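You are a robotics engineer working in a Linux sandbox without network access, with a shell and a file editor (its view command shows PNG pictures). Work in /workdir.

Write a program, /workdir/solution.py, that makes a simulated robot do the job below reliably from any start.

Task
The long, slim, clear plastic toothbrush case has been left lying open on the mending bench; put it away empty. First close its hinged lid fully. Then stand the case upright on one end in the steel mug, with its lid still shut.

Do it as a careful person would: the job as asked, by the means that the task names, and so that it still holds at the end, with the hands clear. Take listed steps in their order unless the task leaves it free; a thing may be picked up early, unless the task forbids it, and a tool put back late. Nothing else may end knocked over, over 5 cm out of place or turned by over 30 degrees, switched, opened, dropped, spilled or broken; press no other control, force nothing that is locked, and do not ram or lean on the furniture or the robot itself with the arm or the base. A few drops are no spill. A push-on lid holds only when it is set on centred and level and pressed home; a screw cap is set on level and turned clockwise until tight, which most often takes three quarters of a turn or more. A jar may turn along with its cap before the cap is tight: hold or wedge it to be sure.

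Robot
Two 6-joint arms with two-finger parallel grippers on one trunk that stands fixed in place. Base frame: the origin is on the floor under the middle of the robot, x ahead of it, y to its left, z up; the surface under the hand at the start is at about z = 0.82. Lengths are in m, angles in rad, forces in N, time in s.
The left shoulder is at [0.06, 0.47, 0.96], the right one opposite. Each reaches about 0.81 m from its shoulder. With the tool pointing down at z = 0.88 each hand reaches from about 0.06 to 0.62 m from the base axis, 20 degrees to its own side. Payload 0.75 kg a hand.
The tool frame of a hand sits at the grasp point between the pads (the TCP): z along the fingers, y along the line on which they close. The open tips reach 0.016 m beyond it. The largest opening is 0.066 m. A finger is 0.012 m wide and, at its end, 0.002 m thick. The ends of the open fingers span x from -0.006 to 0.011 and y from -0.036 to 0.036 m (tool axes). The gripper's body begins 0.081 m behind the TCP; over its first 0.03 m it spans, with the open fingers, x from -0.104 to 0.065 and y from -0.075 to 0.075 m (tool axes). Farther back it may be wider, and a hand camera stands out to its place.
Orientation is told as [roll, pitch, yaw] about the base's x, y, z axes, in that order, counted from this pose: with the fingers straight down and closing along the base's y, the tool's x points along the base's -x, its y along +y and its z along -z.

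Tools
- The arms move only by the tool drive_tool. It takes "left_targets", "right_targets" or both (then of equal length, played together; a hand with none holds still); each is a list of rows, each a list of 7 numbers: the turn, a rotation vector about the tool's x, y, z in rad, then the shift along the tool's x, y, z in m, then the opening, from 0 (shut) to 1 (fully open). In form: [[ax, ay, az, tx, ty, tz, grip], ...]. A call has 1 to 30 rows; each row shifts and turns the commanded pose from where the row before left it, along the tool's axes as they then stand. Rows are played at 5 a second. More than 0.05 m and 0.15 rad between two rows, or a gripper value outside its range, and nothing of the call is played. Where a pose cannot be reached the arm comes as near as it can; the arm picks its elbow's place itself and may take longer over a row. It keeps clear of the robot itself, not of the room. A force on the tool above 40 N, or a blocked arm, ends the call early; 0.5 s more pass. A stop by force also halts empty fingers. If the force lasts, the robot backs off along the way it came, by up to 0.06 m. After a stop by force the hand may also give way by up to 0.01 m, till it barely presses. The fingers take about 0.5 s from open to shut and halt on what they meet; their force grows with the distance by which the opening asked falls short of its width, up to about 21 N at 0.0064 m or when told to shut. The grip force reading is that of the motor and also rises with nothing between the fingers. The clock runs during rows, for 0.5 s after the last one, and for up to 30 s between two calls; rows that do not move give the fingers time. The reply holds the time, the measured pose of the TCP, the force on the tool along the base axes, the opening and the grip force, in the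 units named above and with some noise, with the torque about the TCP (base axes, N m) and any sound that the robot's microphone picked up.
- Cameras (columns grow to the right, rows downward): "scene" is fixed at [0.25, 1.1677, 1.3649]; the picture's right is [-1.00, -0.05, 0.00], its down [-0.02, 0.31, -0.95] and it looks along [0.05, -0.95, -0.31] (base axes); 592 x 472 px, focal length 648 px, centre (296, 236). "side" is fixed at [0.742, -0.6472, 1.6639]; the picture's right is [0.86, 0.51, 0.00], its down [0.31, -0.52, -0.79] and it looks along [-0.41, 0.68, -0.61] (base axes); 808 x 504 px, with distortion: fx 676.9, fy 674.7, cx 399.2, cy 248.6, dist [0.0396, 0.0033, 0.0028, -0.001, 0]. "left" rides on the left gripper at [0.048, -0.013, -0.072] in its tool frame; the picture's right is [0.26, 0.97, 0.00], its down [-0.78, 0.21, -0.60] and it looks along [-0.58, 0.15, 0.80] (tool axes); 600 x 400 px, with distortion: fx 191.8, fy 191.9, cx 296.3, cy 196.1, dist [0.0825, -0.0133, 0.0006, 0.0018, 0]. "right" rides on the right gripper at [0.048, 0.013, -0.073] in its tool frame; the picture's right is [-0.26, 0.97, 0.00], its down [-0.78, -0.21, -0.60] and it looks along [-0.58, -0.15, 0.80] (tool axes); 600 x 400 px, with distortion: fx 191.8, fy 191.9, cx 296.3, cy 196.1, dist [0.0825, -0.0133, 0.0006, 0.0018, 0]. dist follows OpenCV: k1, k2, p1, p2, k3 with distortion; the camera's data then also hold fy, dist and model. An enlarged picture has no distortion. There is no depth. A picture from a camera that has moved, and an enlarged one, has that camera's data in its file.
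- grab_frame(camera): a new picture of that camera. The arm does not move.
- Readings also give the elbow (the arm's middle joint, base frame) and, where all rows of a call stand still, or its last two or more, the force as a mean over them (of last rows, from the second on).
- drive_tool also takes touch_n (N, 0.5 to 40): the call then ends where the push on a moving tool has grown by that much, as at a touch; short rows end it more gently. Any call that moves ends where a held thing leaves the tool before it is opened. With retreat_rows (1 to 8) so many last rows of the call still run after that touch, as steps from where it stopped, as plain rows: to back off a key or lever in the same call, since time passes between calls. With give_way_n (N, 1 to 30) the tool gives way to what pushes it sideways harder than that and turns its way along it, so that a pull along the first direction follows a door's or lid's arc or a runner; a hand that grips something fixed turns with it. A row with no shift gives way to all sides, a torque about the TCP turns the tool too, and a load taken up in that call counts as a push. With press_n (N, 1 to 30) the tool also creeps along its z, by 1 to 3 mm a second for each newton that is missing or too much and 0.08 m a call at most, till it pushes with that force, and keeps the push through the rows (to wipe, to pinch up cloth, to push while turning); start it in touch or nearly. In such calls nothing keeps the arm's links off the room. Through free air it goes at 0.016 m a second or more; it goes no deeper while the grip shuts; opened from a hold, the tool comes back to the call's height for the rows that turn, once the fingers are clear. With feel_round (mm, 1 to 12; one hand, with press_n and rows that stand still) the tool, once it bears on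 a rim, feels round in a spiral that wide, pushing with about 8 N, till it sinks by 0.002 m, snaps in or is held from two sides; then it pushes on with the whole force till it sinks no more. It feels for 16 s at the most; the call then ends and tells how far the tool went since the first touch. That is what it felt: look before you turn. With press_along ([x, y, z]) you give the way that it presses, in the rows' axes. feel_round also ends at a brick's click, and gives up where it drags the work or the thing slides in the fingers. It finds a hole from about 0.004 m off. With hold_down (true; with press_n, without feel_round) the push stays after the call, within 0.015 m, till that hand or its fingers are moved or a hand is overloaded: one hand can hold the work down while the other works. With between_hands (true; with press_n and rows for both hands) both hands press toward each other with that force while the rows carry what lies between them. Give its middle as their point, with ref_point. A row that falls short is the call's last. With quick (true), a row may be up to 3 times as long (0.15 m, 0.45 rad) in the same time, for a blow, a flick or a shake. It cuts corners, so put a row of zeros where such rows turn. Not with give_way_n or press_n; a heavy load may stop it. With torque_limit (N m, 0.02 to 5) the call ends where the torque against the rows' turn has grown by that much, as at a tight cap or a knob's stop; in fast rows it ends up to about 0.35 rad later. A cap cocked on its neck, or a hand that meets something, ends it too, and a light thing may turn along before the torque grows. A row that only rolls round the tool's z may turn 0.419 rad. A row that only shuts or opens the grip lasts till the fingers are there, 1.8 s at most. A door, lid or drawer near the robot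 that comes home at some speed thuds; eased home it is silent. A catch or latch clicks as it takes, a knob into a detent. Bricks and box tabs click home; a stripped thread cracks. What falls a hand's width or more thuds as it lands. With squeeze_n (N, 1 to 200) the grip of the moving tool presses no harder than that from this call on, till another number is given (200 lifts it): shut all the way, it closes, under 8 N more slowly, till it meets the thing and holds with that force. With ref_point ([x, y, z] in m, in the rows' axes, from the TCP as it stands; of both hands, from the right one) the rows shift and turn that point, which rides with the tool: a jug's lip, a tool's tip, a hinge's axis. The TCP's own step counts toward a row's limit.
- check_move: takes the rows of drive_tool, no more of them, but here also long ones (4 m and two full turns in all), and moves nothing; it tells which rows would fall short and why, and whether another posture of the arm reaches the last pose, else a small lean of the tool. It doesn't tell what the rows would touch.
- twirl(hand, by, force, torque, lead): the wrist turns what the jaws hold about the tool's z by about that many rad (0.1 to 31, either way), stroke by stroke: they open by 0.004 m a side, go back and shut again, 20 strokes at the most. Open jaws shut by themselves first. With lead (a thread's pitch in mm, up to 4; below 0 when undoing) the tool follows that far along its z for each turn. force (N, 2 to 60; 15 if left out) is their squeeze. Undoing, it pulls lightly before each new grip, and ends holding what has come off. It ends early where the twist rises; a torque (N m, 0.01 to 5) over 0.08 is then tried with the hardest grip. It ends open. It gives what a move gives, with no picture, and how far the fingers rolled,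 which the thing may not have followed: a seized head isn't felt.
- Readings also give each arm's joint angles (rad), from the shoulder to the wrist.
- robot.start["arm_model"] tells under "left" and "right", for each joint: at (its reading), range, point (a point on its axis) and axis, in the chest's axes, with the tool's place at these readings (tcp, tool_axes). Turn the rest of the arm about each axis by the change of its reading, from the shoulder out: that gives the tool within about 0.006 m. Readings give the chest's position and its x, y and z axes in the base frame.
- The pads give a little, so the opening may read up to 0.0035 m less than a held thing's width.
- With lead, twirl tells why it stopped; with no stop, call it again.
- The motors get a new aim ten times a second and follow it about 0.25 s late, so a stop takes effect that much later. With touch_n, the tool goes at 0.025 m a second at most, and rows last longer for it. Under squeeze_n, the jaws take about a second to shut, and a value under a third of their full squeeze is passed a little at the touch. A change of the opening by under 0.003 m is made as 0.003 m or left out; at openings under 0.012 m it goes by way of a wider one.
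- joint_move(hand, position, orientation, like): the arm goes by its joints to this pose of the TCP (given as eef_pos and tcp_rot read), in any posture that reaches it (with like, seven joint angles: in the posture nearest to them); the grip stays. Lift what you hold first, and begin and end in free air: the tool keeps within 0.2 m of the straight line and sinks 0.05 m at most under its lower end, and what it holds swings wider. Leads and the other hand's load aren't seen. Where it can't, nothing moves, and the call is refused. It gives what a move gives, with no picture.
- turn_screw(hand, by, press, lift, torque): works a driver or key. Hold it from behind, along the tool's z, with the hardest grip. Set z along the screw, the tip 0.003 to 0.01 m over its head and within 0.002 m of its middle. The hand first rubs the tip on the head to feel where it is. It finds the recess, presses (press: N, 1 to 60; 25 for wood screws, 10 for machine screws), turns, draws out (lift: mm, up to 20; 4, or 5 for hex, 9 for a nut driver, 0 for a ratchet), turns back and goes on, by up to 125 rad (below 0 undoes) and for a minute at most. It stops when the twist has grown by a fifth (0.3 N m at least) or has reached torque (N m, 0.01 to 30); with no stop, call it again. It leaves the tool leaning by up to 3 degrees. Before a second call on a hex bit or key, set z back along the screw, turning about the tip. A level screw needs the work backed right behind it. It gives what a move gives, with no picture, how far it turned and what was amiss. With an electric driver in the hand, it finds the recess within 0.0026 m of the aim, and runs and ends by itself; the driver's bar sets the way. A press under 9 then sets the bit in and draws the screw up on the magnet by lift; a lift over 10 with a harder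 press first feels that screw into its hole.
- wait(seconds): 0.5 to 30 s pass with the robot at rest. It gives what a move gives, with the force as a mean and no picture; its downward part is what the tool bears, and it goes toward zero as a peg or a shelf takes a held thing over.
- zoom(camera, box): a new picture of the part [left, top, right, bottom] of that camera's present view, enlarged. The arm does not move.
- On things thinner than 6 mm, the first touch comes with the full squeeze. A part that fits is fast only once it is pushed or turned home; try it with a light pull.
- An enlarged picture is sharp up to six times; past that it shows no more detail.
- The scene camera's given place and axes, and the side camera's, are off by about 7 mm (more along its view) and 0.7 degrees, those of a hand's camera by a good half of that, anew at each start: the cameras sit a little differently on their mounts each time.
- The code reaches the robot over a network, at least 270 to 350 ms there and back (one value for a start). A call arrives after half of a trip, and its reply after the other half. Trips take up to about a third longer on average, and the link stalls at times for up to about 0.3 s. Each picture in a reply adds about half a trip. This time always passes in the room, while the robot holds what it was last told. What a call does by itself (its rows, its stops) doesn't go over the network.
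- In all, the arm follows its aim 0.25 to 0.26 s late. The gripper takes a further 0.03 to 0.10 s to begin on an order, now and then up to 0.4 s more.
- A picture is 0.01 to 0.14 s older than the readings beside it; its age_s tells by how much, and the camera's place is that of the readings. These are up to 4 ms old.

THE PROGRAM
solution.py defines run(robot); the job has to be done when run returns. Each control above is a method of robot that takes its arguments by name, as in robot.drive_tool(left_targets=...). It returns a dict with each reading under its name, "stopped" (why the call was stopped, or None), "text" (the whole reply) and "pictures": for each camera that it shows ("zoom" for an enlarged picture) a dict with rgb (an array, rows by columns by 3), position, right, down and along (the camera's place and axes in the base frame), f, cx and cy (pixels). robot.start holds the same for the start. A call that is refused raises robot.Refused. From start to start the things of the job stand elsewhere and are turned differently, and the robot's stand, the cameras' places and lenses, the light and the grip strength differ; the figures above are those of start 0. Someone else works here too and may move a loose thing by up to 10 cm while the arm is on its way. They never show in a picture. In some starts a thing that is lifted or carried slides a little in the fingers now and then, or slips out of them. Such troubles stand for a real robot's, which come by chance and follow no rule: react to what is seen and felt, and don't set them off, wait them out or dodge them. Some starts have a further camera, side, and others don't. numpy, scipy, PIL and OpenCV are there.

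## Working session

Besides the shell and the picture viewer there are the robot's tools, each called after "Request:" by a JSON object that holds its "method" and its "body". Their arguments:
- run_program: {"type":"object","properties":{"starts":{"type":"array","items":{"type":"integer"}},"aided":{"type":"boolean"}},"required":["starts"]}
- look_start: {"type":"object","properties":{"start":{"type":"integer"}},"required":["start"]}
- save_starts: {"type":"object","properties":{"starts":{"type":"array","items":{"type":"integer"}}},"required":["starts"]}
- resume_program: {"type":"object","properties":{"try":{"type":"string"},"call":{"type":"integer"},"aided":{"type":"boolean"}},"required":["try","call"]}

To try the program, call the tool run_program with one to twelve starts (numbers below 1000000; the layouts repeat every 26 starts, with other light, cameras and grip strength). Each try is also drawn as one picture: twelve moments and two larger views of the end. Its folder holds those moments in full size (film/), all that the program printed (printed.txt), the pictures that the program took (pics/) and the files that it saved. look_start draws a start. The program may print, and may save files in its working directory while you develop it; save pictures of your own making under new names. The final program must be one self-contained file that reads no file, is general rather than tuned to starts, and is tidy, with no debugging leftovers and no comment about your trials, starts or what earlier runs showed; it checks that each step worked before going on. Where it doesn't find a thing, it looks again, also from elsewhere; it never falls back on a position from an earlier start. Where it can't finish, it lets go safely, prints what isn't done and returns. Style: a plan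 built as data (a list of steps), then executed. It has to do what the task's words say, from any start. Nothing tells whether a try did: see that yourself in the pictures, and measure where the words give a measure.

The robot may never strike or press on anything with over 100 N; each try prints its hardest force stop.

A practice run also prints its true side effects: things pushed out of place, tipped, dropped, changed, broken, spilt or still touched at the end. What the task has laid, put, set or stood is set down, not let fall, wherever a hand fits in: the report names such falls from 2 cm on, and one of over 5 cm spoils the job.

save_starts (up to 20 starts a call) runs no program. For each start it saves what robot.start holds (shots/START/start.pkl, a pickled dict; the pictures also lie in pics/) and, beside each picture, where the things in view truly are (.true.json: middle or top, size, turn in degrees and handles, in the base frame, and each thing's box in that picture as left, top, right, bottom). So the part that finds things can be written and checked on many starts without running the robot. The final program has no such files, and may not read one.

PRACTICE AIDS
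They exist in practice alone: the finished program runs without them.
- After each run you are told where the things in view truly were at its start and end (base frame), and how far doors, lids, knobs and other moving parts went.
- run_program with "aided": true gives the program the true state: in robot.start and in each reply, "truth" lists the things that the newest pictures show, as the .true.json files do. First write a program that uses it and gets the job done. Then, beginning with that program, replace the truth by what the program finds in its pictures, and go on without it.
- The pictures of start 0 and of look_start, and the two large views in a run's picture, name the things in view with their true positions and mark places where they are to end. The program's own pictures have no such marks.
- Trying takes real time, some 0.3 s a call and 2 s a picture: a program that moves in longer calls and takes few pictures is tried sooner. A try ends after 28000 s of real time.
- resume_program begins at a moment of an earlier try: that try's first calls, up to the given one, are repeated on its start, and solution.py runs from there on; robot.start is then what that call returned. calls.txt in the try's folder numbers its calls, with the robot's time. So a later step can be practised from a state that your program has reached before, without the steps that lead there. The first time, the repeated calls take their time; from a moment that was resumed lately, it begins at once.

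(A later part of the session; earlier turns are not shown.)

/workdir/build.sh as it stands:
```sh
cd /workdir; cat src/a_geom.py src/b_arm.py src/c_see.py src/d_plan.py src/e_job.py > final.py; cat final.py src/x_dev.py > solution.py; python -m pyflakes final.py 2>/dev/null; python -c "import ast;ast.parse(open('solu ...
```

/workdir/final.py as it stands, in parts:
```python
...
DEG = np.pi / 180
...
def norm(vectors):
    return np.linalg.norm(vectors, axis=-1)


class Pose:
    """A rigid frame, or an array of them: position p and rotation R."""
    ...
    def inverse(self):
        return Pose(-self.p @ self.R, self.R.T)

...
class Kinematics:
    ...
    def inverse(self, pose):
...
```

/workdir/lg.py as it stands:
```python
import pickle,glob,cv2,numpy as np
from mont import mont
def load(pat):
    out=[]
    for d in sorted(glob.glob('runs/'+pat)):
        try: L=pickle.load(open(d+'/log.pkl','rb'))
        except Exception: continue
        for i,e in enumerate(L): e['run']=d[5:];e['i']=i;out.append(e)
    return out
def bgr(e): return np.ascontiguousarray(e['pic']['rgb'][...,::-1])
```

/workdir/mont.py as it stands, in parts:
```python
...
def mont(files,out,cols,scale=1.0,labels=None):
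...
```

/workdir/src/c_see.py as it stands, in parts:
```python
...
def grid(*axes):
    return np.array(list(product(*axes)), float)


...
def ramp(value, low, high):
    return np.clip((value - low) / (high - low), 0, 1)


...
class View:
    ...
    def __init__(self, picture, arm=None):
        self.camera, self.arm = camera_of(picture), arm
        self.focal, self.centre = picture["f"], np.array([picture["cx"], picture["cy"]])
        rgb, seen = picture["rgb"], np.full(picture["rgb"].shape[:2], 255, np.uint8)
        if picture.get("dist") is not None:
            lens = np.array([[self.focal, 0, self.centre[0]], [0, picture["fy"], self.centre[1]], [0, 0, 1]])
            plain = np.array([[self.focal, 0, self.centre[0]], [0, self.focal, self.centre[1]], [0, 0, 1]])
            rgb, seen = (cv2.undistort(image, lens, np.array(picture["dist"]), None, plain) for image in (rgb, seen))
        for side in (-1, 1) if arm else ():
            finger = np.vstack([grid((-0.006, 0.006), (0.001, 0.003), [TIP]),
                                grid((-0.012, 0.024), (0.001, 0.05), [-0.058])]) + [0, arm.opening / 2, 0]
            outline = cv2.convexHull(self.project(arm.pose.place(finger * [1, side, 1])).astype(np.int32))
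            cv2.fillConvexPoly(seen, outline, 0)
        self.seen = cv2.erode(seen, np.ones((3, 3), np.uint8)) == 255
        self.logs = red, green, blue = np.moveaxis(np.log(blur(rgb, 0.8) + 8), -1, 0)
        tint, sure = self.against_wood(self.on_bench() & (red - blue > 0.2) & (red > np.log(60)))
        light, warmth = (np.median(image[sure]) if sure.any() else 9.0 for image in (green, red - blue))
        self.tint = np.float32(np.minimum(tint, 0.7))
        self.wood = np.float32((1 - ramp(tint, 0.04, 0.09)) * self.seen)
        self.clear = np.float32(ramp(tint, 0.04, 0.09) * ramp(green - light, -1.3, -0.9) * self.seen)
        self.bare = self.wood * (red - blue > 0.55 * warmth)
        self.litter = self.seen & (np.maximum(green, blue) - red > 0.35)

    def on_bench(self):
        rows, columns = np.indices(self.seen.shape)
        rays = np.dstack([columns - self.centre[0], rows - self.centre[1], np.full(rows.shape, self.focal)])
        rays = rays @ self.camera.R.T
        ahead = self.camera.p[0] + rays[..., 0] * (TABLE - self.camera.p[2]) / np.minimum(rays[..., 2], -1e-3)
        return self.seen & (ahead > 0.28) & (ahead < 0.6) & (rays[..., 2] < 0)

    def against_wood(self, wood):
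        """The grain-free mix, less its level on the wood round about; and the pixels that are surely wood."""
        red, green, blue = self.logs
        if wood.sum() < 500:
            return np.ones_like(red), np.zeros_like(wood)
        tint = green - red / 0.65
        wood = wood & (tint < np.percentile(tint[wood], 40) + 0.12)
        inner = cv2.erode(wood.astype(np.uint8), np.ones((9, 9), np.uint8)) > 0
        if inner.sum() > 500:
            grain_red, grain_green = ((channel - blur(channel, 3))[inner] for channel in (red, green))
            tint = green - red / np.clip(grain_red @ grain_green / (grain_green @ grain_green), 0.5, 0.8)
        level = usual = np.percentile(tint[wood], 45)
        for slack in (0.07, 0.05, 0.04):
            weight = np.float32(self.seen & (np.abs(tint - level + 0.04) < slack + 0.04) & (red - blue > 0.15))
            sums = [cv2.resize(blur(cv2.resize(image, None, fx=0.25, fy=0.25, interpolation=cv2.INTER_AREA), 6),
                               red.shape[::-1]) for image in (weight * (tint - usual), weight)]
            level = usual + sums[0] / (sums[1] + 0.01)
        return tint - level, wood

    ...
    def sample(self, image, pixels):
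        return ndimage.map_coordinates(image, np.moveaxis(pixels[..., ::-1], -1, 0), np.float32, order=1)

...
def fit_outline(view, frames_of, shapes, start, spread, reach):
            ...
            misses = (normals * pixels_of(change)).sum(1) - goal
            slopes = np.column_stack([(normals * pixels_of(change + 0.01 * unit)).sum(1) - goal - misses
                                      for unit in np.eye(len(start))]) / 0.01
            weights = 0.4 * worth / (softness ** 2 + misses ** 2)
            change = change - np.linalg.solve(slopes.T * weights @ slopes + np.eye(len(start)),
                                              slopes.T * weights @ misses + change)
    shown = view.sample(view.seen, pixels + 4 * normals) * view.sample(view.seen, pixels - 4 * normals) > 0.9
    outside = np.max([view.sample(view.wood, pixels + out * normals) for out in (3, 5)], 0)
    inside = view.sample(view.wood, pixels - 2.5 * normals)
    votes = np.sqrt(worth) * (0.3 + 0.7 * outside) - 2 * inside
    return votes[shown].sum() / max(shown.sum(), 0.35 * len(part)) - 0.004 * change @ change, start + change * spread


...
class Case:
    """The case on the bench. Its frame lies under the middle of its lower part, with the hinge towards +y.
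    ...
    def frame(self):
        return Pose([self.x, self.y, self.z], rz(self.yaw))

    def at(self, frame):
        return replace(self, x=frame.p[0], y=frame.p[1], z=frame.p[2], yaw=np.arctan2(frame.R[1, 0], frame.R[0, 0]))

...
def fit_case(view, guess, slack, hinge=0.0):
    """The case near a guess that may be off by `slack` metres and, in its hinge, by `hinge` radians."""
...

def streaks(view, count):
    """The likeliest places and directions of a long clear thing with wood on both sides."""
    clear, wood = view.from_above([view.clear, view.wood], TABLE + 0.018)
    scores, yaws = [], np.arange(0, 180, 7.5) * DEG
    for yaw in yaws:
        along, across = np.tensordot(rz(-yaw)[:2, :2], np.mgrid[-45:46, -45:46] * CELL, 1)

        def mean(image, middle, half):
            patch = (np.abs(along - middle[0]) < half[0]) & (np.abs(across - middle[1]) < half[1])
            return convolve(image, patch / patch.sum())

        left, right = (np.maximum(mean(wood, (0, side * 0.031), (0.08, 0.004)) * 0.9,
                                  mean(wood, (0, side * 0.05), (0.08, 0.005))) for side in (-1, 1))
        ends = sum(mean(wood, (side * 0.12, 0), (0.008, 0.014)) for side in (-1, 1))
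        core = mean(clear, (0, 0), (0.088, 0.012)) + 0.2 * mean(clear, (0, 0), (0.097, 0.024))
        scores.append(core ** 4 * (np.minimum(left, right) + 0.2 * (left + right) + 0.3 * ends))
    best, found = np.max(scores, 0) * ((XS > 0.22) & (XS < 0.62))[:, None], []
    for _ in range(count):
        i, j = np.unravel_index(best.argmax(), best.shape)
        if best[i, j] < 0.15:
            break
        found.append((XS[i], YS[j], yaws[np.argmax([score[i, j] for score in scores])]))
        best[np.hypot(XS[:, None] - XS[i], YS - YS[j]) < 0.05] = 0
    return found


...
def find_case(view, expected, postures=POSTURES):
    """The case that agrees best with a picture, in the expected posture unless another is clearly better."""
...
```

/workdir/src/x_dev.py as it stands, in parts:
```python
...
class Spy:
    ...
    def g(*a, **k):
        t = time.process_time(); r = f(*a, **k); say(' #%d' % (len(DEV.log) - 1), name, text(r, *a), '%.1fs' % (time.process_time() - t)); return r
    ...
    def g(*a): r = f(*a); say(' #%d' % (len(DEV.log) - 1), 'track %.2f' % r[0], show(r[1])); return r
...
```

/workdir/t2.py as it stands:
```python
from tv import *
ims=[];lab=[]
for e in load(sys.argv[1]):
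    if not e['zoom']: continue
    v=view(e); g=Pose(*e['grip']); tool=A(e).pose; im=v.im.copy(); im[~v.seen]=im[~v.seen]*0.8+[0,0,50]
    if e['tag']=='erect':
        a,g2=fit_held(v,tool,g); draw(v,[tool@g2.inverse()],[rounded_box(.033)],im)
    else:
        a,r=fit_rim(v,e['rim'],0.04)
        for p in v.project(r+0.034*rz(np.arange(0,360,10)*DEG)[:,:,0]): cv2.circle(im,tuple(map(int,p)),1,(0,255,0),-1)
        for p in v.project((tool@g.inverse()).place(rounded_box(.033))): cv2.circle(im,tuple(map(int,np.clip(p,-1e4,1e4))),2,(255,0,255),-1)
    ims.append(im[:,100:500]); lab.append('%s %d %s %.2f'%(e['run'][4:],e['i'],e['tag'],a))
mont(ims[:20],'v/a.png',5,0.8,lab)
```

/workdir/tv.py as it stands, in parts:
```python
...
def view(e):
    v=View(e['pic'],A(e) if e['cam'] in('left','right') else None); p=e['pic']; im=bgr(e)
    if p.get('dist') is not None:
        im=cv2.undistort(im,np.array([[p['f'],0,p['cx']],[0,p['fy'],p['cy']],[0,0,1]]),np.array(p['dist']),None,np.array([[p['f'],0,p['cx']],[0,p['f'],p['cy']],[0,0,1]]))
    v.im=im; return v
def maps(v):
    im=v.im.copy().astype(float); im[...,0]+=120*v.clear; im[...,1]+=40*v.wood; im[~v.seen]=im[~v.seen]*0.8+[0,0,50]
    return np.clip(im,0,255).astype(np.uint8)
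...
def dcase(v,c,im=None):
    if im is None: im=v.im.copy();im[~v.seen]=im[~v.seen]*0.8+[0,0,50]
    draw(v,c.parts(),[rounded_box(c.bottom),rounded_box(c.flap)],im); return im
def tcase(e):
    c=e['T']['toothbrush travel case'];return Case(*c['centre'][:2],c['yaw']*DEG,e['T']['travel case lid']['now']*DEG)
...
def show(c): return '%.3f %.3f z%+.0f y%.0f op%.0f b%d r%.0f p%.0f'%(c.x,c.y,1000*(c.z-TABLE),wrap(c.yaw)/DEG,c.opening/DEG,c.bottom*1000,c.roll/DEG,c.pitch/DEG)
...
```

```bash
cd /workdir; cat > t6.py <<'E'
from tv import *
# t6.py run idx,idx.. : find_case fits drawn
L=load(sys.argv[1]); ims=[];lab=[]
for i in map(int,sys.argv[2].split(',')):
    e=L[i]; v=view(e); a,c=find_case(v,Case(**e['case']))
    t=tcase(e); b,c2=fit_case(v,t,0.02,0.2*(t.opening>0.1))
    ims+= [maps(v),dcase(v,c),dcase(v,c2)]; lab+=[str(i),'%.2f '%a+show(c),'T %.2f '%b+show(c2)]
    print(i,streaks(v,3))
mont(ims,'v/a.png',3,0.9,lab)
E
python t6.py 013_start3 4,10,26
```

```text
4 [(np.float64(0.40200000000000025), np.float64(0.029000000000000803), np.float64(0.2617993877991494)), (np.float64(0.6030000000000004), np.float64(0.09800000000000086), np.float64(0.0)), (np.float64(0.5250000000000004), np.float64(0.08300000000000085), np.float64(0.6544984694978736))]
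10 [(np.float64(0.6180000000000004), np.float64(0.023000000000000798), np.float64(1.9634954084936207)), (np.float64(0.6180000000000004), np.float64(-0.027999999999999248), np.float64(1.7016960206944713)), (np.float64(0.6180000000000004), np.float64(0.08900000000000086), np.float64(0.5235987755982988))]
26 [(np.float64(0.6180000000000004), np.float64(-0.024999999999999245), np.float64(1.5707963267948966)), (np.float64(0.6120000000000004), np.float64(-0.17799999999999938), np.float64(0.0)), (np.float64(0.6180000000000004), np.float64(0.0260000000000008), np.float64(1.4398966328953218))]
```

View /workdir/v/a.png

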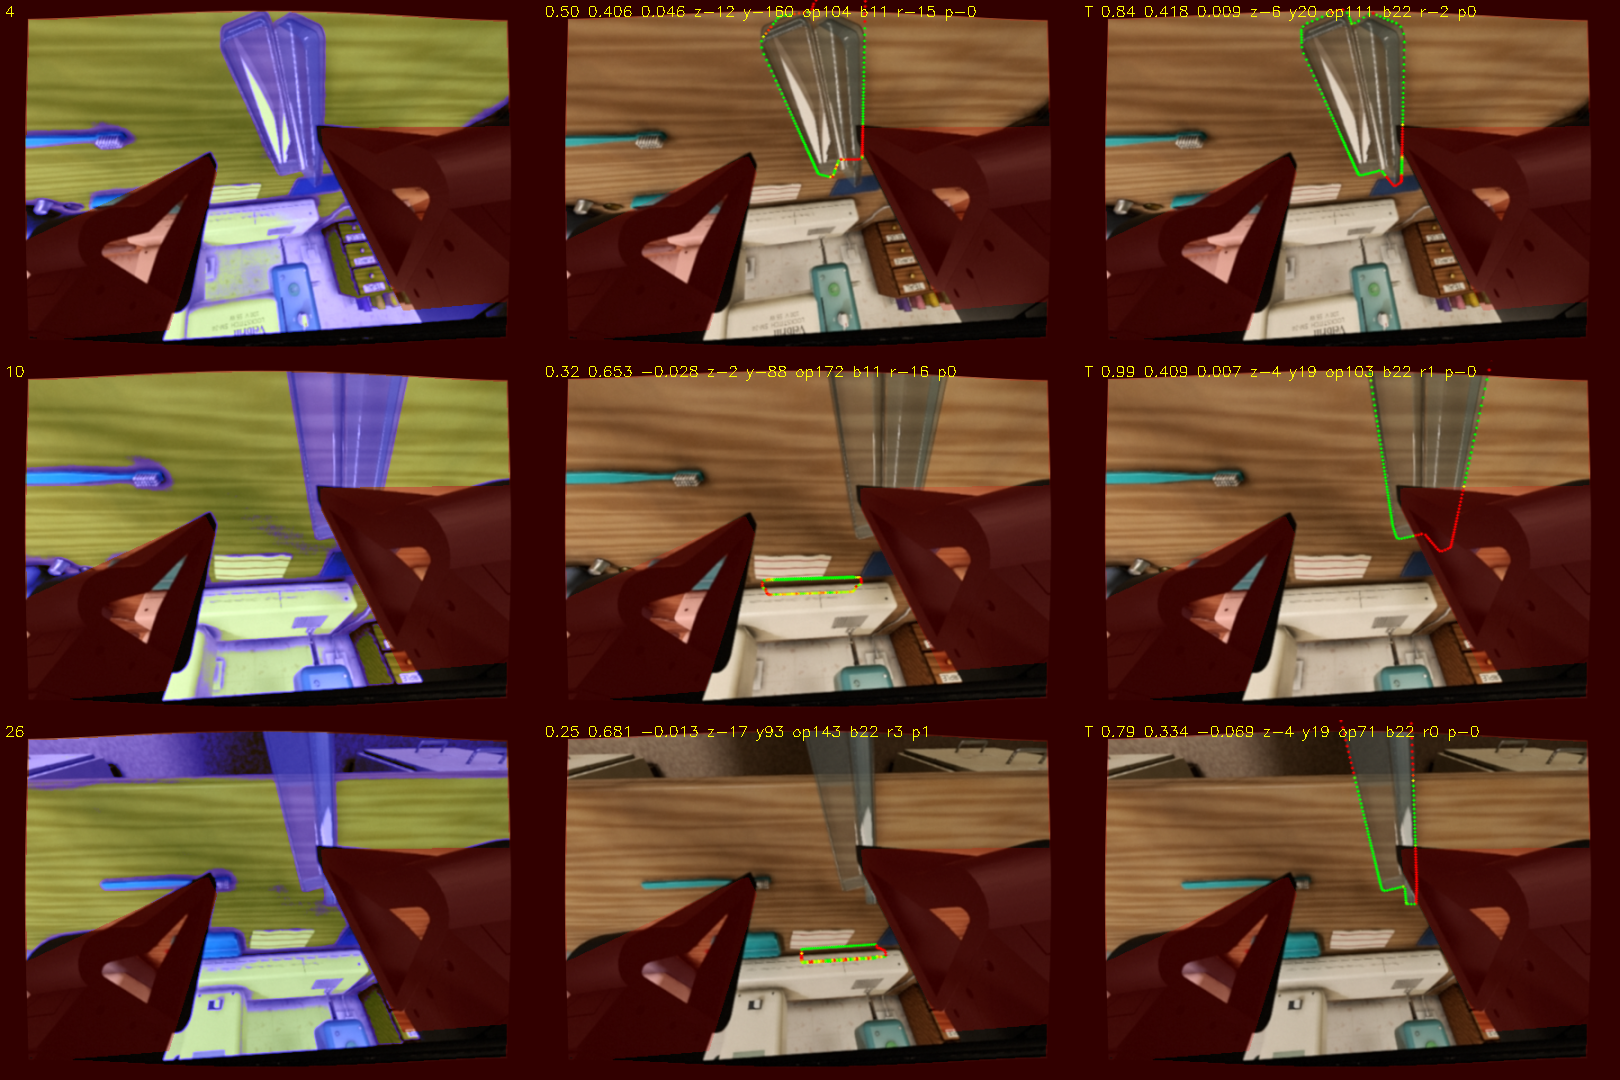

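```bash
cd /workdir; python t2.py 013_start4
```

```text
(no output)
```

View /workdir/v/a.png

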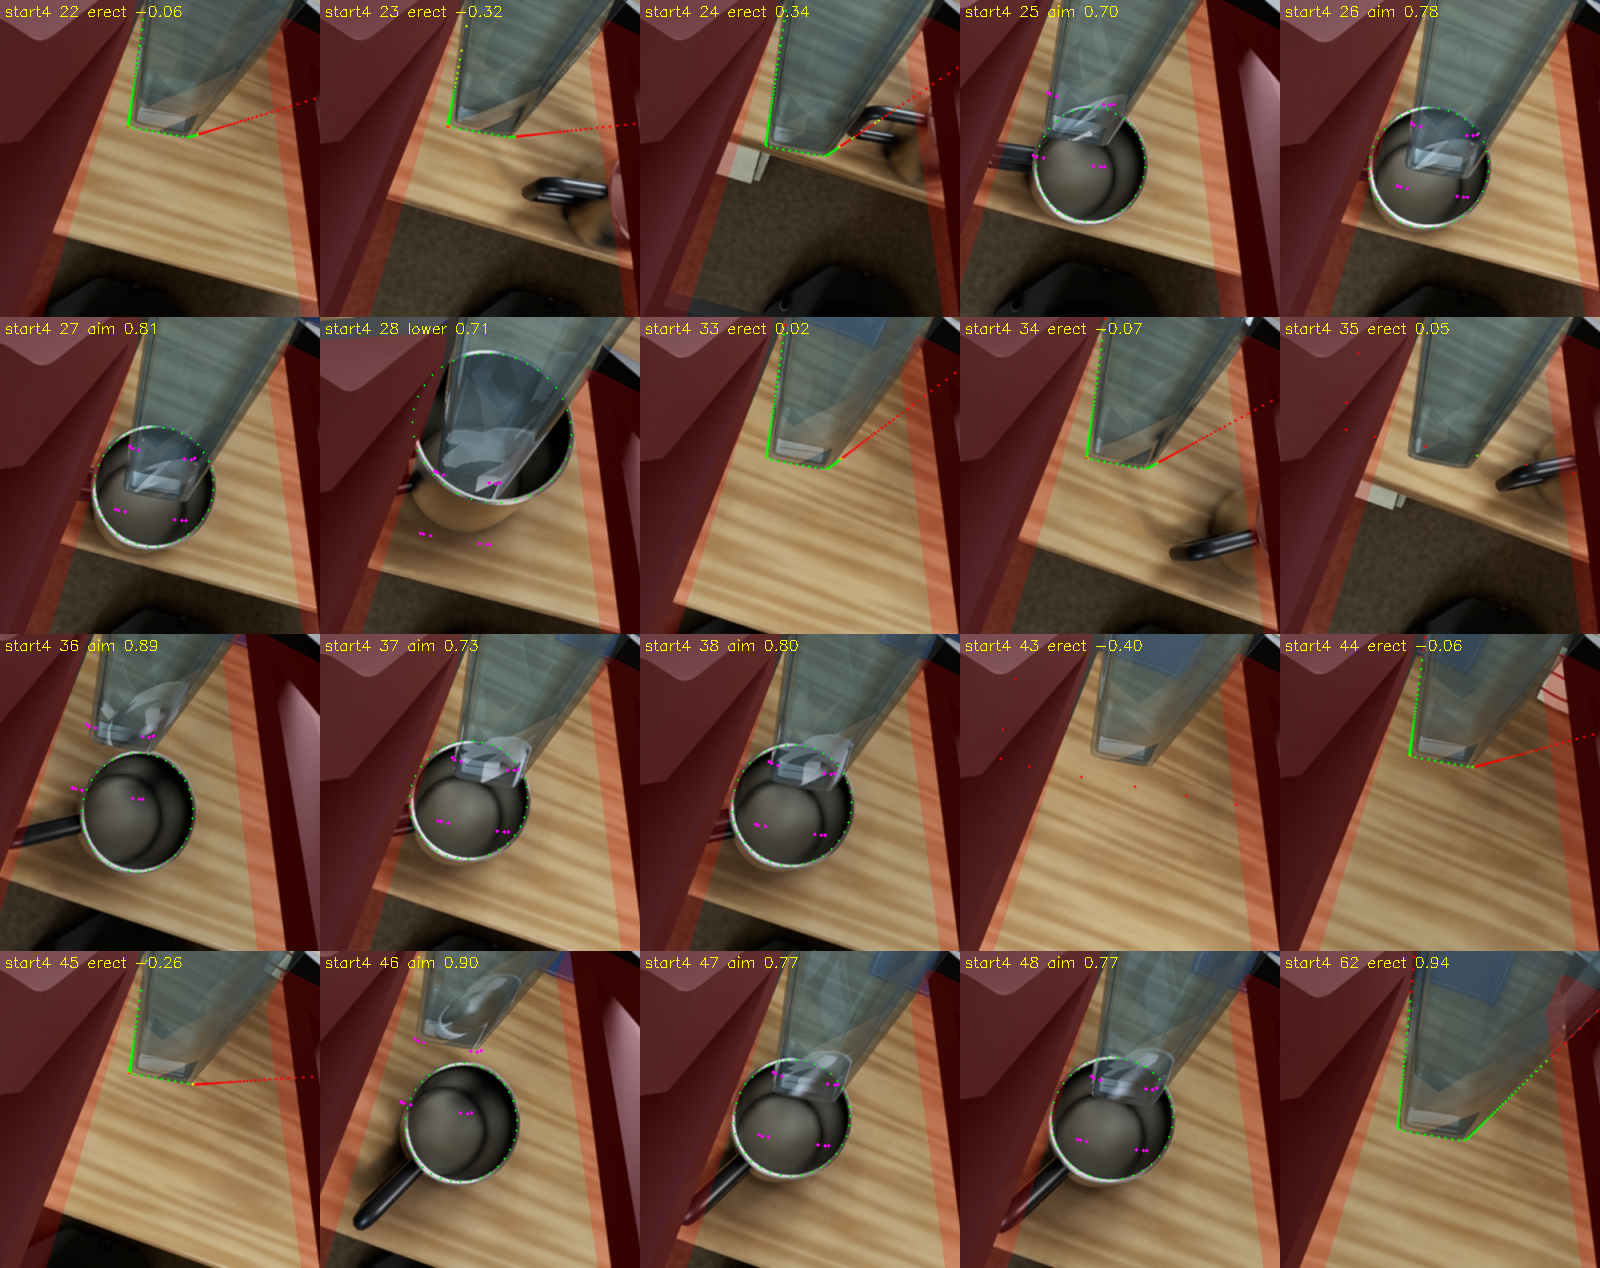

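```bash
cd /workdir; for s in 6 7 8 10; do echo == $s; grep -B5 -A3 SETBACK runs/013_start$s/trace.txt | cut -c1-170; done
```

```text
== 6
   53.3 l 12 [328 -28 875] lag [-1 1 -0] F [-2 12 3] w 0.0082 | [329 -80 836] y-72.0 t15 lid 68.9 mug [456 136] 
   55.4 l 1 [328 -27 874] lag [-1 1 -1] F [1 -4 1] w 0.0262 | [327 -80 831] y-71.0 t0 lid 68.0 mug [456 136] 
   57.0 l 4 [306 -35 893] lag [-2 1 -5] F [1 1 -8] w 0.0262 | [327 -80 831] y-71.0 t0 lid 68.0 mug [456 136] 
   58.7 l 4 [318 -32 926] lag [-1 -1 -4] F [-1 -1 -7] w 0.066 | [327 -80 831] y-71.0 t0 lid 68.0 mug [456 136] 
 #10 track 0.26 0.336 -0.081 z+1 y-69 op43 b22 r0 p3
SETBACK the case is not where it was
   60.4 l 1 [318 -33 926] lag [-1 -1 -3] F [-0 -4 -7] w 0.066 | [327 -80 831] y-71.0 t0 lid 68.0 mug [456 136] 
   62.0 l 4 [289 -22 985] lag [-2 1 -5] F [1 -0 -8] w 0.066 | [327 -80 831] y-71.0 t0 lid 68.0 mug [456 136] 
LOCATE
== 7
 #9 track 0.80 0.411 0.076 z+4 y-138 op51 b22 r2 p-1
SWEEP
   45.9 r 16 [209 -300 1139] lag [-1 -0 -1] F [2 9 8] w 0.0 | [410 81 831] y-140.0 t0 lid 53.3 mug [500 301] 
   49.3 l 13 [402 87 928] lag [-3 -1 -0] F [-12 10 -0] w 0.0655 | [410 81 831] y-140.0 t0 lid 53.3 mug [500 301] 
 #10 track 0.39 0.413 0.083 z-4 y-142 op55 b22 r-0 p1
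SETBACK the case is not where it was
   50.9 l 1 [403 86 928] lag [-2 -1 -0] F [-10 10 -1] w 0.0655 | [410 81 831] y-140.0 t0 lid 53.3 mug [500 301] 
   52.5 l 4 [393 113 987] lag [-1 1 -3] F [-2 0 -9] w 0.0655 | [410 81 831] y-140.0 t0 lid 53.3 mug [500 301] 
LOCATE
--
TAKE
   102.6 l 10 [446 135 900] lag [-0 -1 2] F [-21 13 -1] w 0.066 | [403 92 831] y-139.0 t0 lid -0.0 mug [500 301] 
 #17 track 0.72 0.399 0.098 z-6 y-141 op0 b22 r-1 p3
   104.6 l 3 [443 134 872] lag [-1 -0 -0] F [5 -3 5] w 0.066 | [403 92 831] y-139.0 t0 lid -0.0 mug [500 301] 
 #18 track 0.33 0.398 0.097 z-2 y-141 op0 b22 r-1 p1
SETBACK the case is not where it was
   106.2 l 1 [443 135 870] lag [-1 0 -1] F [4 -2 6] w 0.066 | [403 92 831] y-139.0 t0 lid -0.0 mug [500 301] 
   107.9 l 4 [465 151 933] lag [1 1 -2] F [-5 1 -9] w 0.066 | [403 92 831] y-139.0 t0 lid -0.0 mug [500 301] 
LOCATE
== 8
 #10 track 0.80 0.492 -0.338 z-6 y136 op108 b22 r2 p0
   35.1 r 1 [467 -356 861] lag [-1 -1 -4] F [13 6 -5] w 0.0655 | [489 -332 831] y134.0 t0 lid 110.0 mug [441 63] 
   36.5 r 1 [468 -357 862] lag [-0 -2 -3] F [10 5 0] w 0.0076 | [492 -330 832] y134.0 t0 lid 109.7 mug [441 63] 
   39.7 r 12 [501 -326 870] lag [1 -2 10] F [-18 -14 9] w 0.0076 | [507 -318 831] y134.0 t0 lid 52.2 mug [441 63] 
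   41.0 r 1 [499 -323 861] lag [-0 1 2] F [-21 -12 3] w 0.0256 | [507 -318 831] y134.0 t0 lid 51.9 mug [441 63] 
SETBACK a pose is out of reach
   42.2 r 1 [500 -322 866] lag [1 2 6] F [-5 -4 9] w 0.04 | [510 -316 835] y134.0 t15 lid 51.9 mug [441 63] 
LOCATE
   45.4 r 12 [459 -289 933] lag [-0 -0 1] F [-13 -6 -0] w 0.0659 | [462 -274 831] y126.0 t0 lid 52.6 mug [441 63] 
== 10
FOLD
   26.3 r 4 [433 -183 922] lag [0 -1 -3] F [15 11 -0] w 0.0655 | [461 -158 831] y119.0 t0 lid 110.0 mug [384 46] 
 #5 track 0.84 0.464 -0.157 z-0 y118 op113 b22 r-1 p-0
   28.3 r 3 [436 -182 898] lag [-0 -2 0] F [2 2 7] w 0.0655 | [469 -110 831] y123.0 t0 lid 110.0 mug [384 46] 
 #6 track -1.16 0.469 -0.154 z+0 y123 op113 b22 r-1 p0
SETBACK the case is not where it was
   29.8 r 1 [436 -182 897] lag [-0 -2 -1] F [-0 0 5] w 0.0655 | [471 -100 831] y123.0 t0 lid 110.0 mug [384 46] 
   31.4 r 4 [433 -193 963] lag [0 -1 -3] F [-1 0 -8] w 0.0655 | [471 -100 831] y123.0 t0 lid 110.0 mug [384 46] 
LOCATE
```

```bash
cd /workdir; cat > t7.py <<'E'
from tv import *
# t7.py run:idx,... : track fits drawn
ims=[];lab=[];C={}
for w in sys.argv[1].split(','):
    r,i=w.split(':'); L=C.setdefault(r,load(r)); e=L[int(i)]; v=view(e); c0=Case(**e['case'])
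    a,c=fit_case(v,c0,0.014,8*DEG*(c0.opening>0))
    t=tcase(e); t=replace(t,yaw=t.yaw+np.pi*(np.cos(t.yaw-c0.yaw)<0)); b,c2=fit_case(v,t,0.012,0.1*(t.opening>0.1))
    ims+= [maps(v),dcase(v,c),dcase(v,c2)]; lab+=[w,'%.2f '%a+show(c),'T %.2f '%b+show(c2)]
mont(ims,'v/a.png',3,0.9,lab)
E
python t7.py 013_start6:10,013_start7:10,013_start7:18
```

```text
(no output)
```

View /workdir/v/a.png

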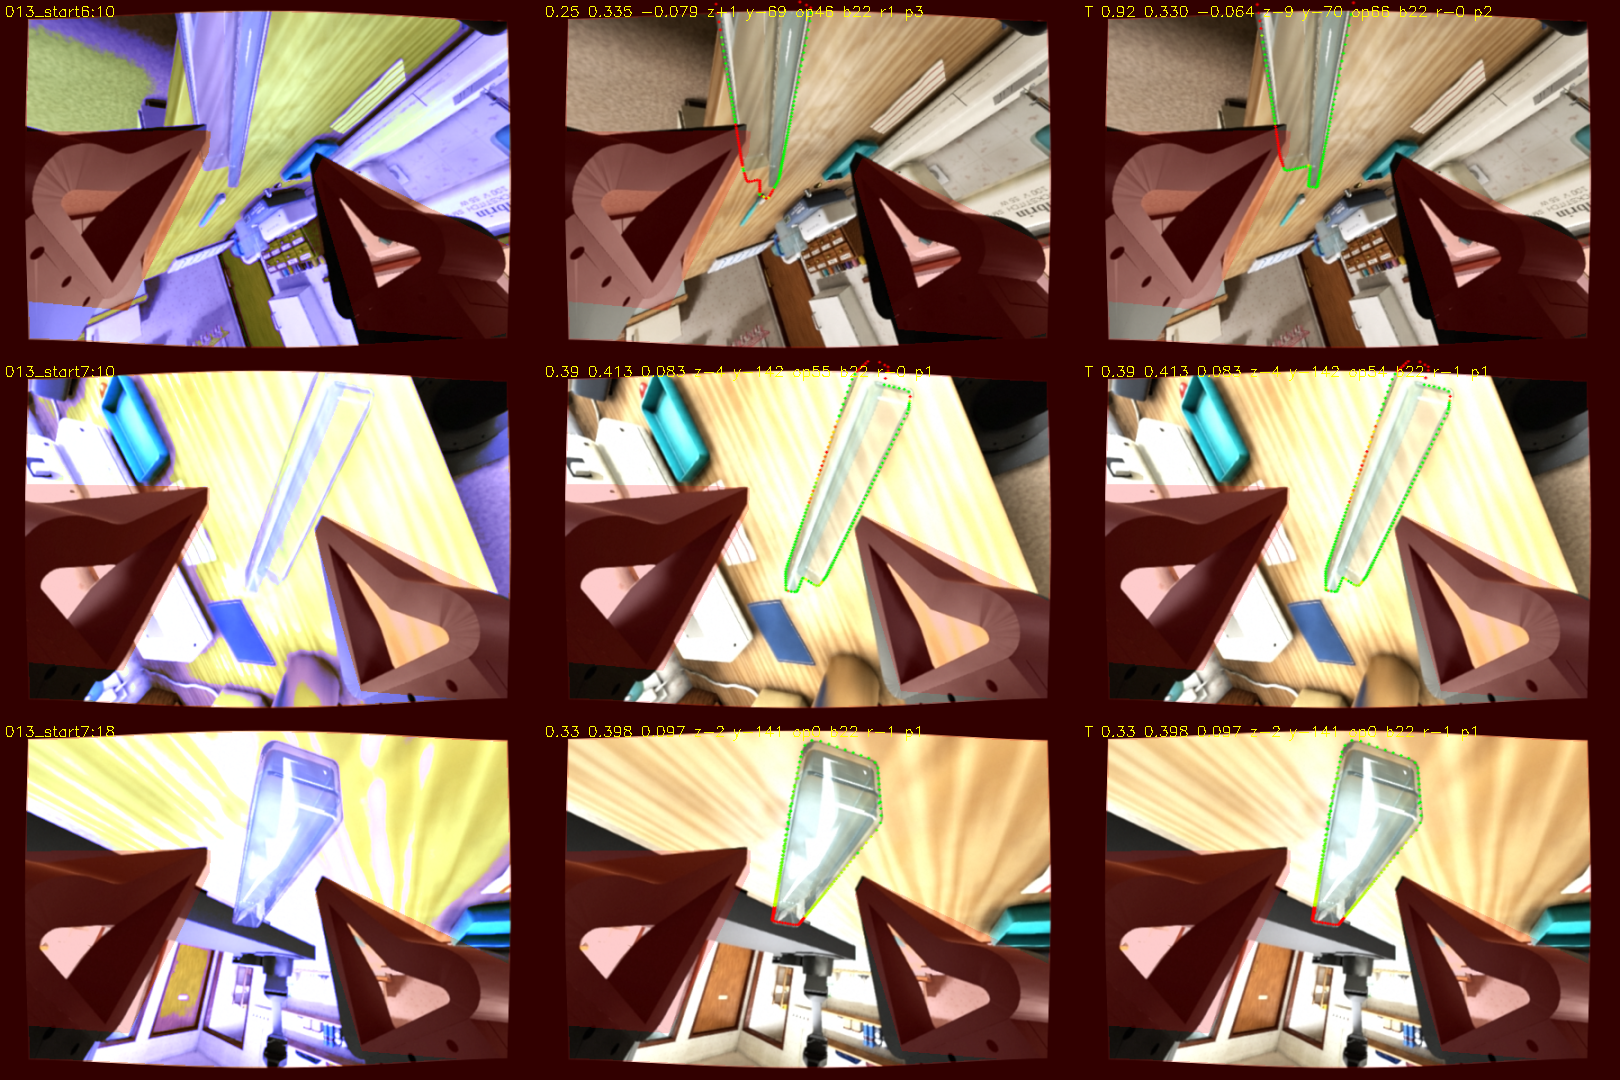

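```bash
cd /workdir; ls shots | tr '\n' ' '; du -sh runs shots; df -h . | tail -1; cat t.py | head -40; cat mont.py; cat tplan.py
```

```text
0 1 10 11 12 13 14 15 16 17 18 19 2 20 21 22 23 24 25 26 27 28 29 3 30 31 32 33 34 35 36 37 38 39 4 5 6 7 8 9 960M	runs
203M	shots
/dev/vda        252G  2.6G   79G   4% /
from tv import *
ims=[];lab=[]
for e in load('011_*'):
    if e['tag']=='survey' or e['tag'] in('hover','hover2','down','gripped'): continue
    v=view(e)
    if e['tag']=='look':
        F=find_cases(v,[OPEN,AJAR,SHUT]+TIPPED,1); a,c=F[0]; x='| %.2f %s'%(F[1][0],show(F[1][1]))
    else:
        g=c
        if e['tag']=='out': g=Case(**e['case'])
        a,c=fit_case(v,g,0.012,(15 if e['tag'] in('out','behind') else 3)*DEG*(g.opening>0)); x=''
    print(e['run'][4:],e['tag'],show(tcase(e))[:30],'| %.2f'%a,show(c),x)
    ims.append(dcase(v,c)[:290,120:480]); lab.append(e['tag']+' %.2f '%a+show(c)[12:])
mont(ims[:20],'v/a.png',4,1,lab)
import sys,cv2,numpy as np
def mont(files,out,cols,scale=1.0,labels=None):
    ims=[cv2.imread(f) if isinstance(f,str) else f for f in files]
    ims=[cv2.resize(i,None,fx=scale,fy=scale,interpolation=cv2.INTER_AREA if scale<1 else cv2.INTER_CUBIC) for i in ims]
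    h=max(i.shape[0] for i in ims);w=max(i.shape[1] for i in ims)
    rows=(len(ims)+cols-1)//cols
    M=np.zeros((rows*h,cols*w,3),np.uint8)
    for k,i in enumerate(ims):
        r,c=divmod(k,cols)
        M[r*h:r*h+i.shape[0],c*w:c*w+i.shape[1]]=i
        if labels: cv2.putText(M,str(labels[k]),(c*w+4,r*h+16),0,0.5,(0,255,255),1)
    cv2.imwrite(out,M)
import json,glob,pickle,time,sys
exec(open('final.py').read())
np.set_printoptions(precision=3,suppress=True)
def truth(s):
    T={}
    for f in glob.glob(f'shots/{s}/pics/*.true.json'):
        for t in json.load(open(f))['things']: T[t['name']]=t
    return T
class Rb: pass
for s in range(26):
    T=truth(s);r=Rb();r.start=pickle.load(open(f'shots/{s}/start.pkl','rb'))
    arms=[Arm(r,h) for h in('left','right')];P=Planner(arms)
    for a in arms:
        a.goal=a.kin.inverse(outlook(a))
        if s==0: print([a.kin.strain(outlook(a).towards(outlook(a,*o),0.04)) for o in OUTLOOKS])
    c,m=T['toothbrush travel case'],T['steel mug']
    P.rim=np.r_[np.array(m['centre'][:2])+0.023*rz(m['yaw']*DEG)[:2,0],RIM]
    b=T.get('toothbrush',{'centre':[.42,-.3]})['centre']
    P.bare=lambda X:((X[:,0]>0.28)&(X[:,0]<0.54)&~((abs(X[:,0]-b[0])<0.03)&(abs(X[:,1]-b[1])<0.11))).mean()
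    case=Case(*c['centre'][:2],c['yaw']*DEG,110*DEG)
    t=time.time();o='%d case %.2f %.2f %d mug %s '%(s,case.x,case.y,c['yaw'],P.rim[:2])
    H=lambda a,h:'%s p%d f%d s%.2f '%(a.name[0],round(h.pitch/DEG),h.flip>0,h.shift)
    try:
        va,vp=P.view(case.frame.p+[0,0,0.02],case.yaw);o+='view %s | '%va.name[0]
        arm,hold,spot=P.closing(case)
        o+='close '+H(arm,hold)
        if spot: 
            case=case.at(spot);o+='-> %.2f %.2f %d '%(case.x,case.y,case.yaw/DEG)
        case=replace(case.at(case.frame@Pose([0,-LEAD,0])),opening=8*DEG); arm.goal=arm.kin.inverse(case.frame@leaving(case,hold)[1])
        o+='press '+H(*cheapest(P.holds(case,lambda c,h:pressing(c,h,.026),.004),'press'))
        tk=P.takers()
        try: arm,hold,end=cheapest(P.taking(case.frame,tk),'')
        except Setback:
            arm,hold,spot=P.relaying(case,tk);case=case.at(spot);o+='RELAY %s-> %.2f %.2f %d '%(arm.name[0],case.x,case.y,case.yaw/DEG)
            arm,hold,end=cheapest(P.taking(case.frame,tk),'')
        g=gripping(case,hold)[-1];cost,hd=min(P.headings(arm,g,.004))
        o+='| take '+H(arm,hold)+'%.2f '%cost
        arm.goal=arm.kin.inverse(case.frame@Pose(R=rz(end))@g+0.04*UP)
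        B=P.backdrops(arm,hd,g)
        path=P.route(arm,B[0],g.inverse());p=(arm.kin.forward(path)@g.inverse()).p
        o+='B%d rows %d zmax %.2f xmin %.2f'%(len(B),len(path),p[:,2].max(),p[:,0].min())
    except Setback as e: o+='FAIL '+str(e)
    print(o,'%.1fs'%(time.time()-t))
```

```bash
cd /workdir; mkdir -p old/v13; cp src/*.py old/v13/; python - <<'E'
import re
s=open('src/c_see.py').read()
s=s.replace("""        tint, sure = self.against_wood(self.on_bench() & (red - blue > 0.2) & (red > np.log(60)))
        light, warmth = (np.median(image[sure]) if sure.any() else 9.0 for image in (green, red - blue))
        self.tint = np.float32(np.minimum(tint, 0.7))
""","""        self.glare = ramp(red, np.log(252), np.log(260))
        tint, sure = self.against_wood(self.on_bench() & (red - blue > 0.2) & (red > np.log(60)))
        light, warmth = (np.median(image[sure]) if sure.any() else 9.0 for image in (green, red - blue))
        self.tint = tint = np.float32(np.minimum(tint, 0.7) * (1 - self.glare))
""")
s=s.replace("""        red, green, blue = self.logs
        if wood.sum() < 500:""","""        red, green, blue = self.logs
        usable = self.seen & (self.glare < 0.5) & (red - blue > 0.15)
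        wood = wood & usable
        if wood.sum() < 500:""")
s=s.replace("np.float32(self.seen & (np.abs(tint - level + 0.04) < slack + 0.04) & (red - blue > 0.15))","np.float32(usable & (np.abs(tint - level + 0.04) < slack + 0.04))")
s=s.replace("inside = view.sample(view.wood, pixels - 2.5 * normals)","inside = view.sample(view.bare, pixels - 2.5 * normals)")
open('src/c_see.py','w').write(s)
E
cat > ev.py <<'E'
import sys
from tv import *
if len(sys.argv)>2 and sys.argv[2]=='old': exec(open('old/v13/c_see.py').read())
rng=np.random.default_rng(0)
good=[];bad=[];conv=[]
f=globals().get('refit_case',fit_case)
for e in load(sys.argv[1]):
    if e['tag'] not in('fold','sweep','press','take','relay') or e['zoom'] or e['run']=='013_start3': continue
    v=view(e); c0=Case(**e['case']); t=tcase(e)
    if norm((t.frame.p-c0.frame.p)[:2])>0.03 or e['T']['toothbrush travel case'].get('tilt',0)>4: continue
    h=8*DEG*(c0.opening>0)
    a,c=f(v,c0,0.014,h); good.append((a,e['run'],e['i']))
    if e['i']%2: continue
    d=rng.uniform(0,6.28); g=replace(c,x=c.x+0.015*np.cos(d),y=c.y+0.015*np.sin(d)); b,c2=f(v,g,0.014,h); conv.append((b-a,norm(c2.frame.p-c.frame.p)))
    r=rng.uniform(0.035,0.08); g=replace(c,x=c.x+r*np.cos(d),y=c.y+r*np.sin(d)); b,c2=f(v,g,0.014,h)
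    if norm(c2.frame.p-c.frame.p)>0.018: bad.append((round(b,2),e['run'],e['i'],np.round(1000*(c.frame.inverse()@c2.frame).p)))
good.sort(); print(len(good),'good pct',np.percentile([g[0] for g in good],[0,2,5,10,25,50])); print([(round(a,2),r,i) for a,r,i in good[:8]])
conv=np.array(conv); print('conv',len(conv),'loss>0.15',(conv[:,0]<-0.15).sum(),'dist pct',np.percentile(conv[:,1],[50,90,100])*1000)
bad.sort(key=lambda b:-b[0]); print(len(bad),'bad',*bad[:10],sep='\n')
E
(python ev.py '01[23]_*' old > v/o.txt &  python ev.py '01[23]_*' > v/n.txt; wait); cat v/o.txt v/n.txt | sed 's/np.float64//g;s/array//'
```

```text
181 good pct [-0.631  0.417  0.574  0.677  0.808  0.933]
[((-0.63), '013_start7', 13), ((-0.07), '013_start7', 10), ((0.25), '013_start6', 10), ((0.31), '013_start7', 12), ((0.49), '013_start6', 14), ((0.52), '013_start6', 15), ((0.55), '013_start6', 16), ((0.56), '013_start10', 12)]
conv 87 loss>0.15 11 dist pct [ 1.366 11.001 28.347]
87
bad
((0.88), '013_start1', 68, ([37., -0., -1.]))
((0.83), '013_start1', 20, ([-53.,  -1.,  -2.]))
((0.73), '013_start8', 8, ([40.,  1.,  2.]))
((0.68), '013_start7', 18, ([-59.,  -0.,  -0.]))
((0.66), '012_start9', 10, ([-37.,  -2.,  -2.]))
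((0.64), '013_start8', 20, ([-68.,   3.,   0.]))
((0.64), '013_start8', 22, ([-32.,   3.,   1.]))
((0.59), '012_start2', 12, ([-56.,   0.,  -1.]))
((0.55), '013_start1', 12, ([26.,  0., -0.]))
((0.54), '013_start6', 14, ([47., -0.,  1.]))
181 good pct [0.246 0.506 0.598 0.695 0.819 0.933]
[((0.25), '013_start6', 10), ((0.28), '013_start7', 13), ((0.31), '013_start7', 10), ((0.49), '013_start6', 14), ((0.52), '013_start6', 15), ((0.55), '013_start6', 16), ((0.56), '013_start10', 12), ((0.56), '012_start0', 18)]
conv 87 loss>0.15 10 dist pct [ 1.366 11.001 28.347]
87
bad
((0.88), '013_start1', 68, ([37., -0., -1.]))
((0.83), '013_start1', 20, ([-53.,  -1.,  -2.]))
((0.79), '012_start9', 10, ([-37.,  -2.,  -2.]))
((0.73), '013_start8', 8, ([40.,  1.,  2.]))
((0.68), '013_start7', 18, ([-59.,  -0.,  -0.]))
((0.64), '013_start8', 20, ([-68.,   3.,   0.]))
((0.64), '013_start8', 22, ([-32.,   3.,   1.]))
((0.59), '012_start2', 12, ([-56.,   0.,  -1.]))
((0.55), '013_start1', 12, ([26.,  0., -0.]))
((0.54), '013_start6', 14, ([47., -0.,  1.]))
```

```bash
cd /workdir; python - <<'E'
s=open('src/c_see.py').read()
s=s.replace('''def streaks(view, count):''','''def refit_case(view, guess, slack, hinge=0.0):
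    """The same, tried from several places, since an outline easily settles on the long sides alone."""

    def best_from(case, shifts):
        seeds = [case.at(case.frame @ Pose([along, across, 0])) for along, across in shifts]
        return max((fit_case(view, seed, slack, hinge) for seed in seeds),
                   key=lambda fit: fit[0] - 1.5 * norm(fit[1].frame.p - guess.frame.p))

    _, case = best_from(guess, [(0, 0), (0, -slack), (0, slack)])
    aside = (guess.frame.inverse() @ case.frame).p[1]
    return best_from(replace(guess, yaw=case.yaw), grid((0, -0.018, 0.018, -0.04, 0.04, -0.065, 0.065), [aside]))


def streaks(view, count):''')
open('src/c_see.py','w').write(s)
E
time python ev.py '01[23]_*' | sed 's/np.float64//g;s/array//'
```

```text
181 good pct [0.409 0.583 0.637 0.698 0.841 0.938]
[((0.41), '013_start7', 10), ((0.56), '013_start10', 12), ((0.56), '012_start0', 18), ((0.58), '013_start5', 19), ((0.59), '013_start6', 14), ((0.6), '013_start6', 15), ((0.6), '013_start10', 11), ((0.61), '013_start6', 9)]
conv 87 loss>0.15 0 dist pct [ 0.385  3.989 50.081]
52
bad
((0.75), '013_start6', 14, ([50., -1.,  4.]))
((0.67), '013_start7', 18, ([-69.,  -0.,   0.]))
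((0.66), '013_start6', 20, ([34.,  1., -4.]))
((0.65), '013_start7', 12, ([-71.,  -0.,  -1.]))
((0.51), '013_start1', 26, ([126., -63.,   6.]))
((0.48), '013_start1', 28, ([ 19., -71.,   5.]))
((0.45), '013_start1', 70, ([ 24., -78.,   4.]))
((0.44), '013_start1', 64, ([132., -55.,  13.]))
((0.43), '013_start1', 62, ([ 12., -81.,   7.]))
((0.4), '013_start1', 10, ([32., 69.,  6.]))
real	2m35.149s
user	2m32.570s
sys	0m1.941s
```

```bash
cd /workdir; sed -i 's/a,c=fit_case(v,c0,0.014/a,c=refit_case(v,c0,0.014/' t7.py; python t7.py 013_start6:14,013_start7:12,013_start7:18
```

```text
(no output)
```

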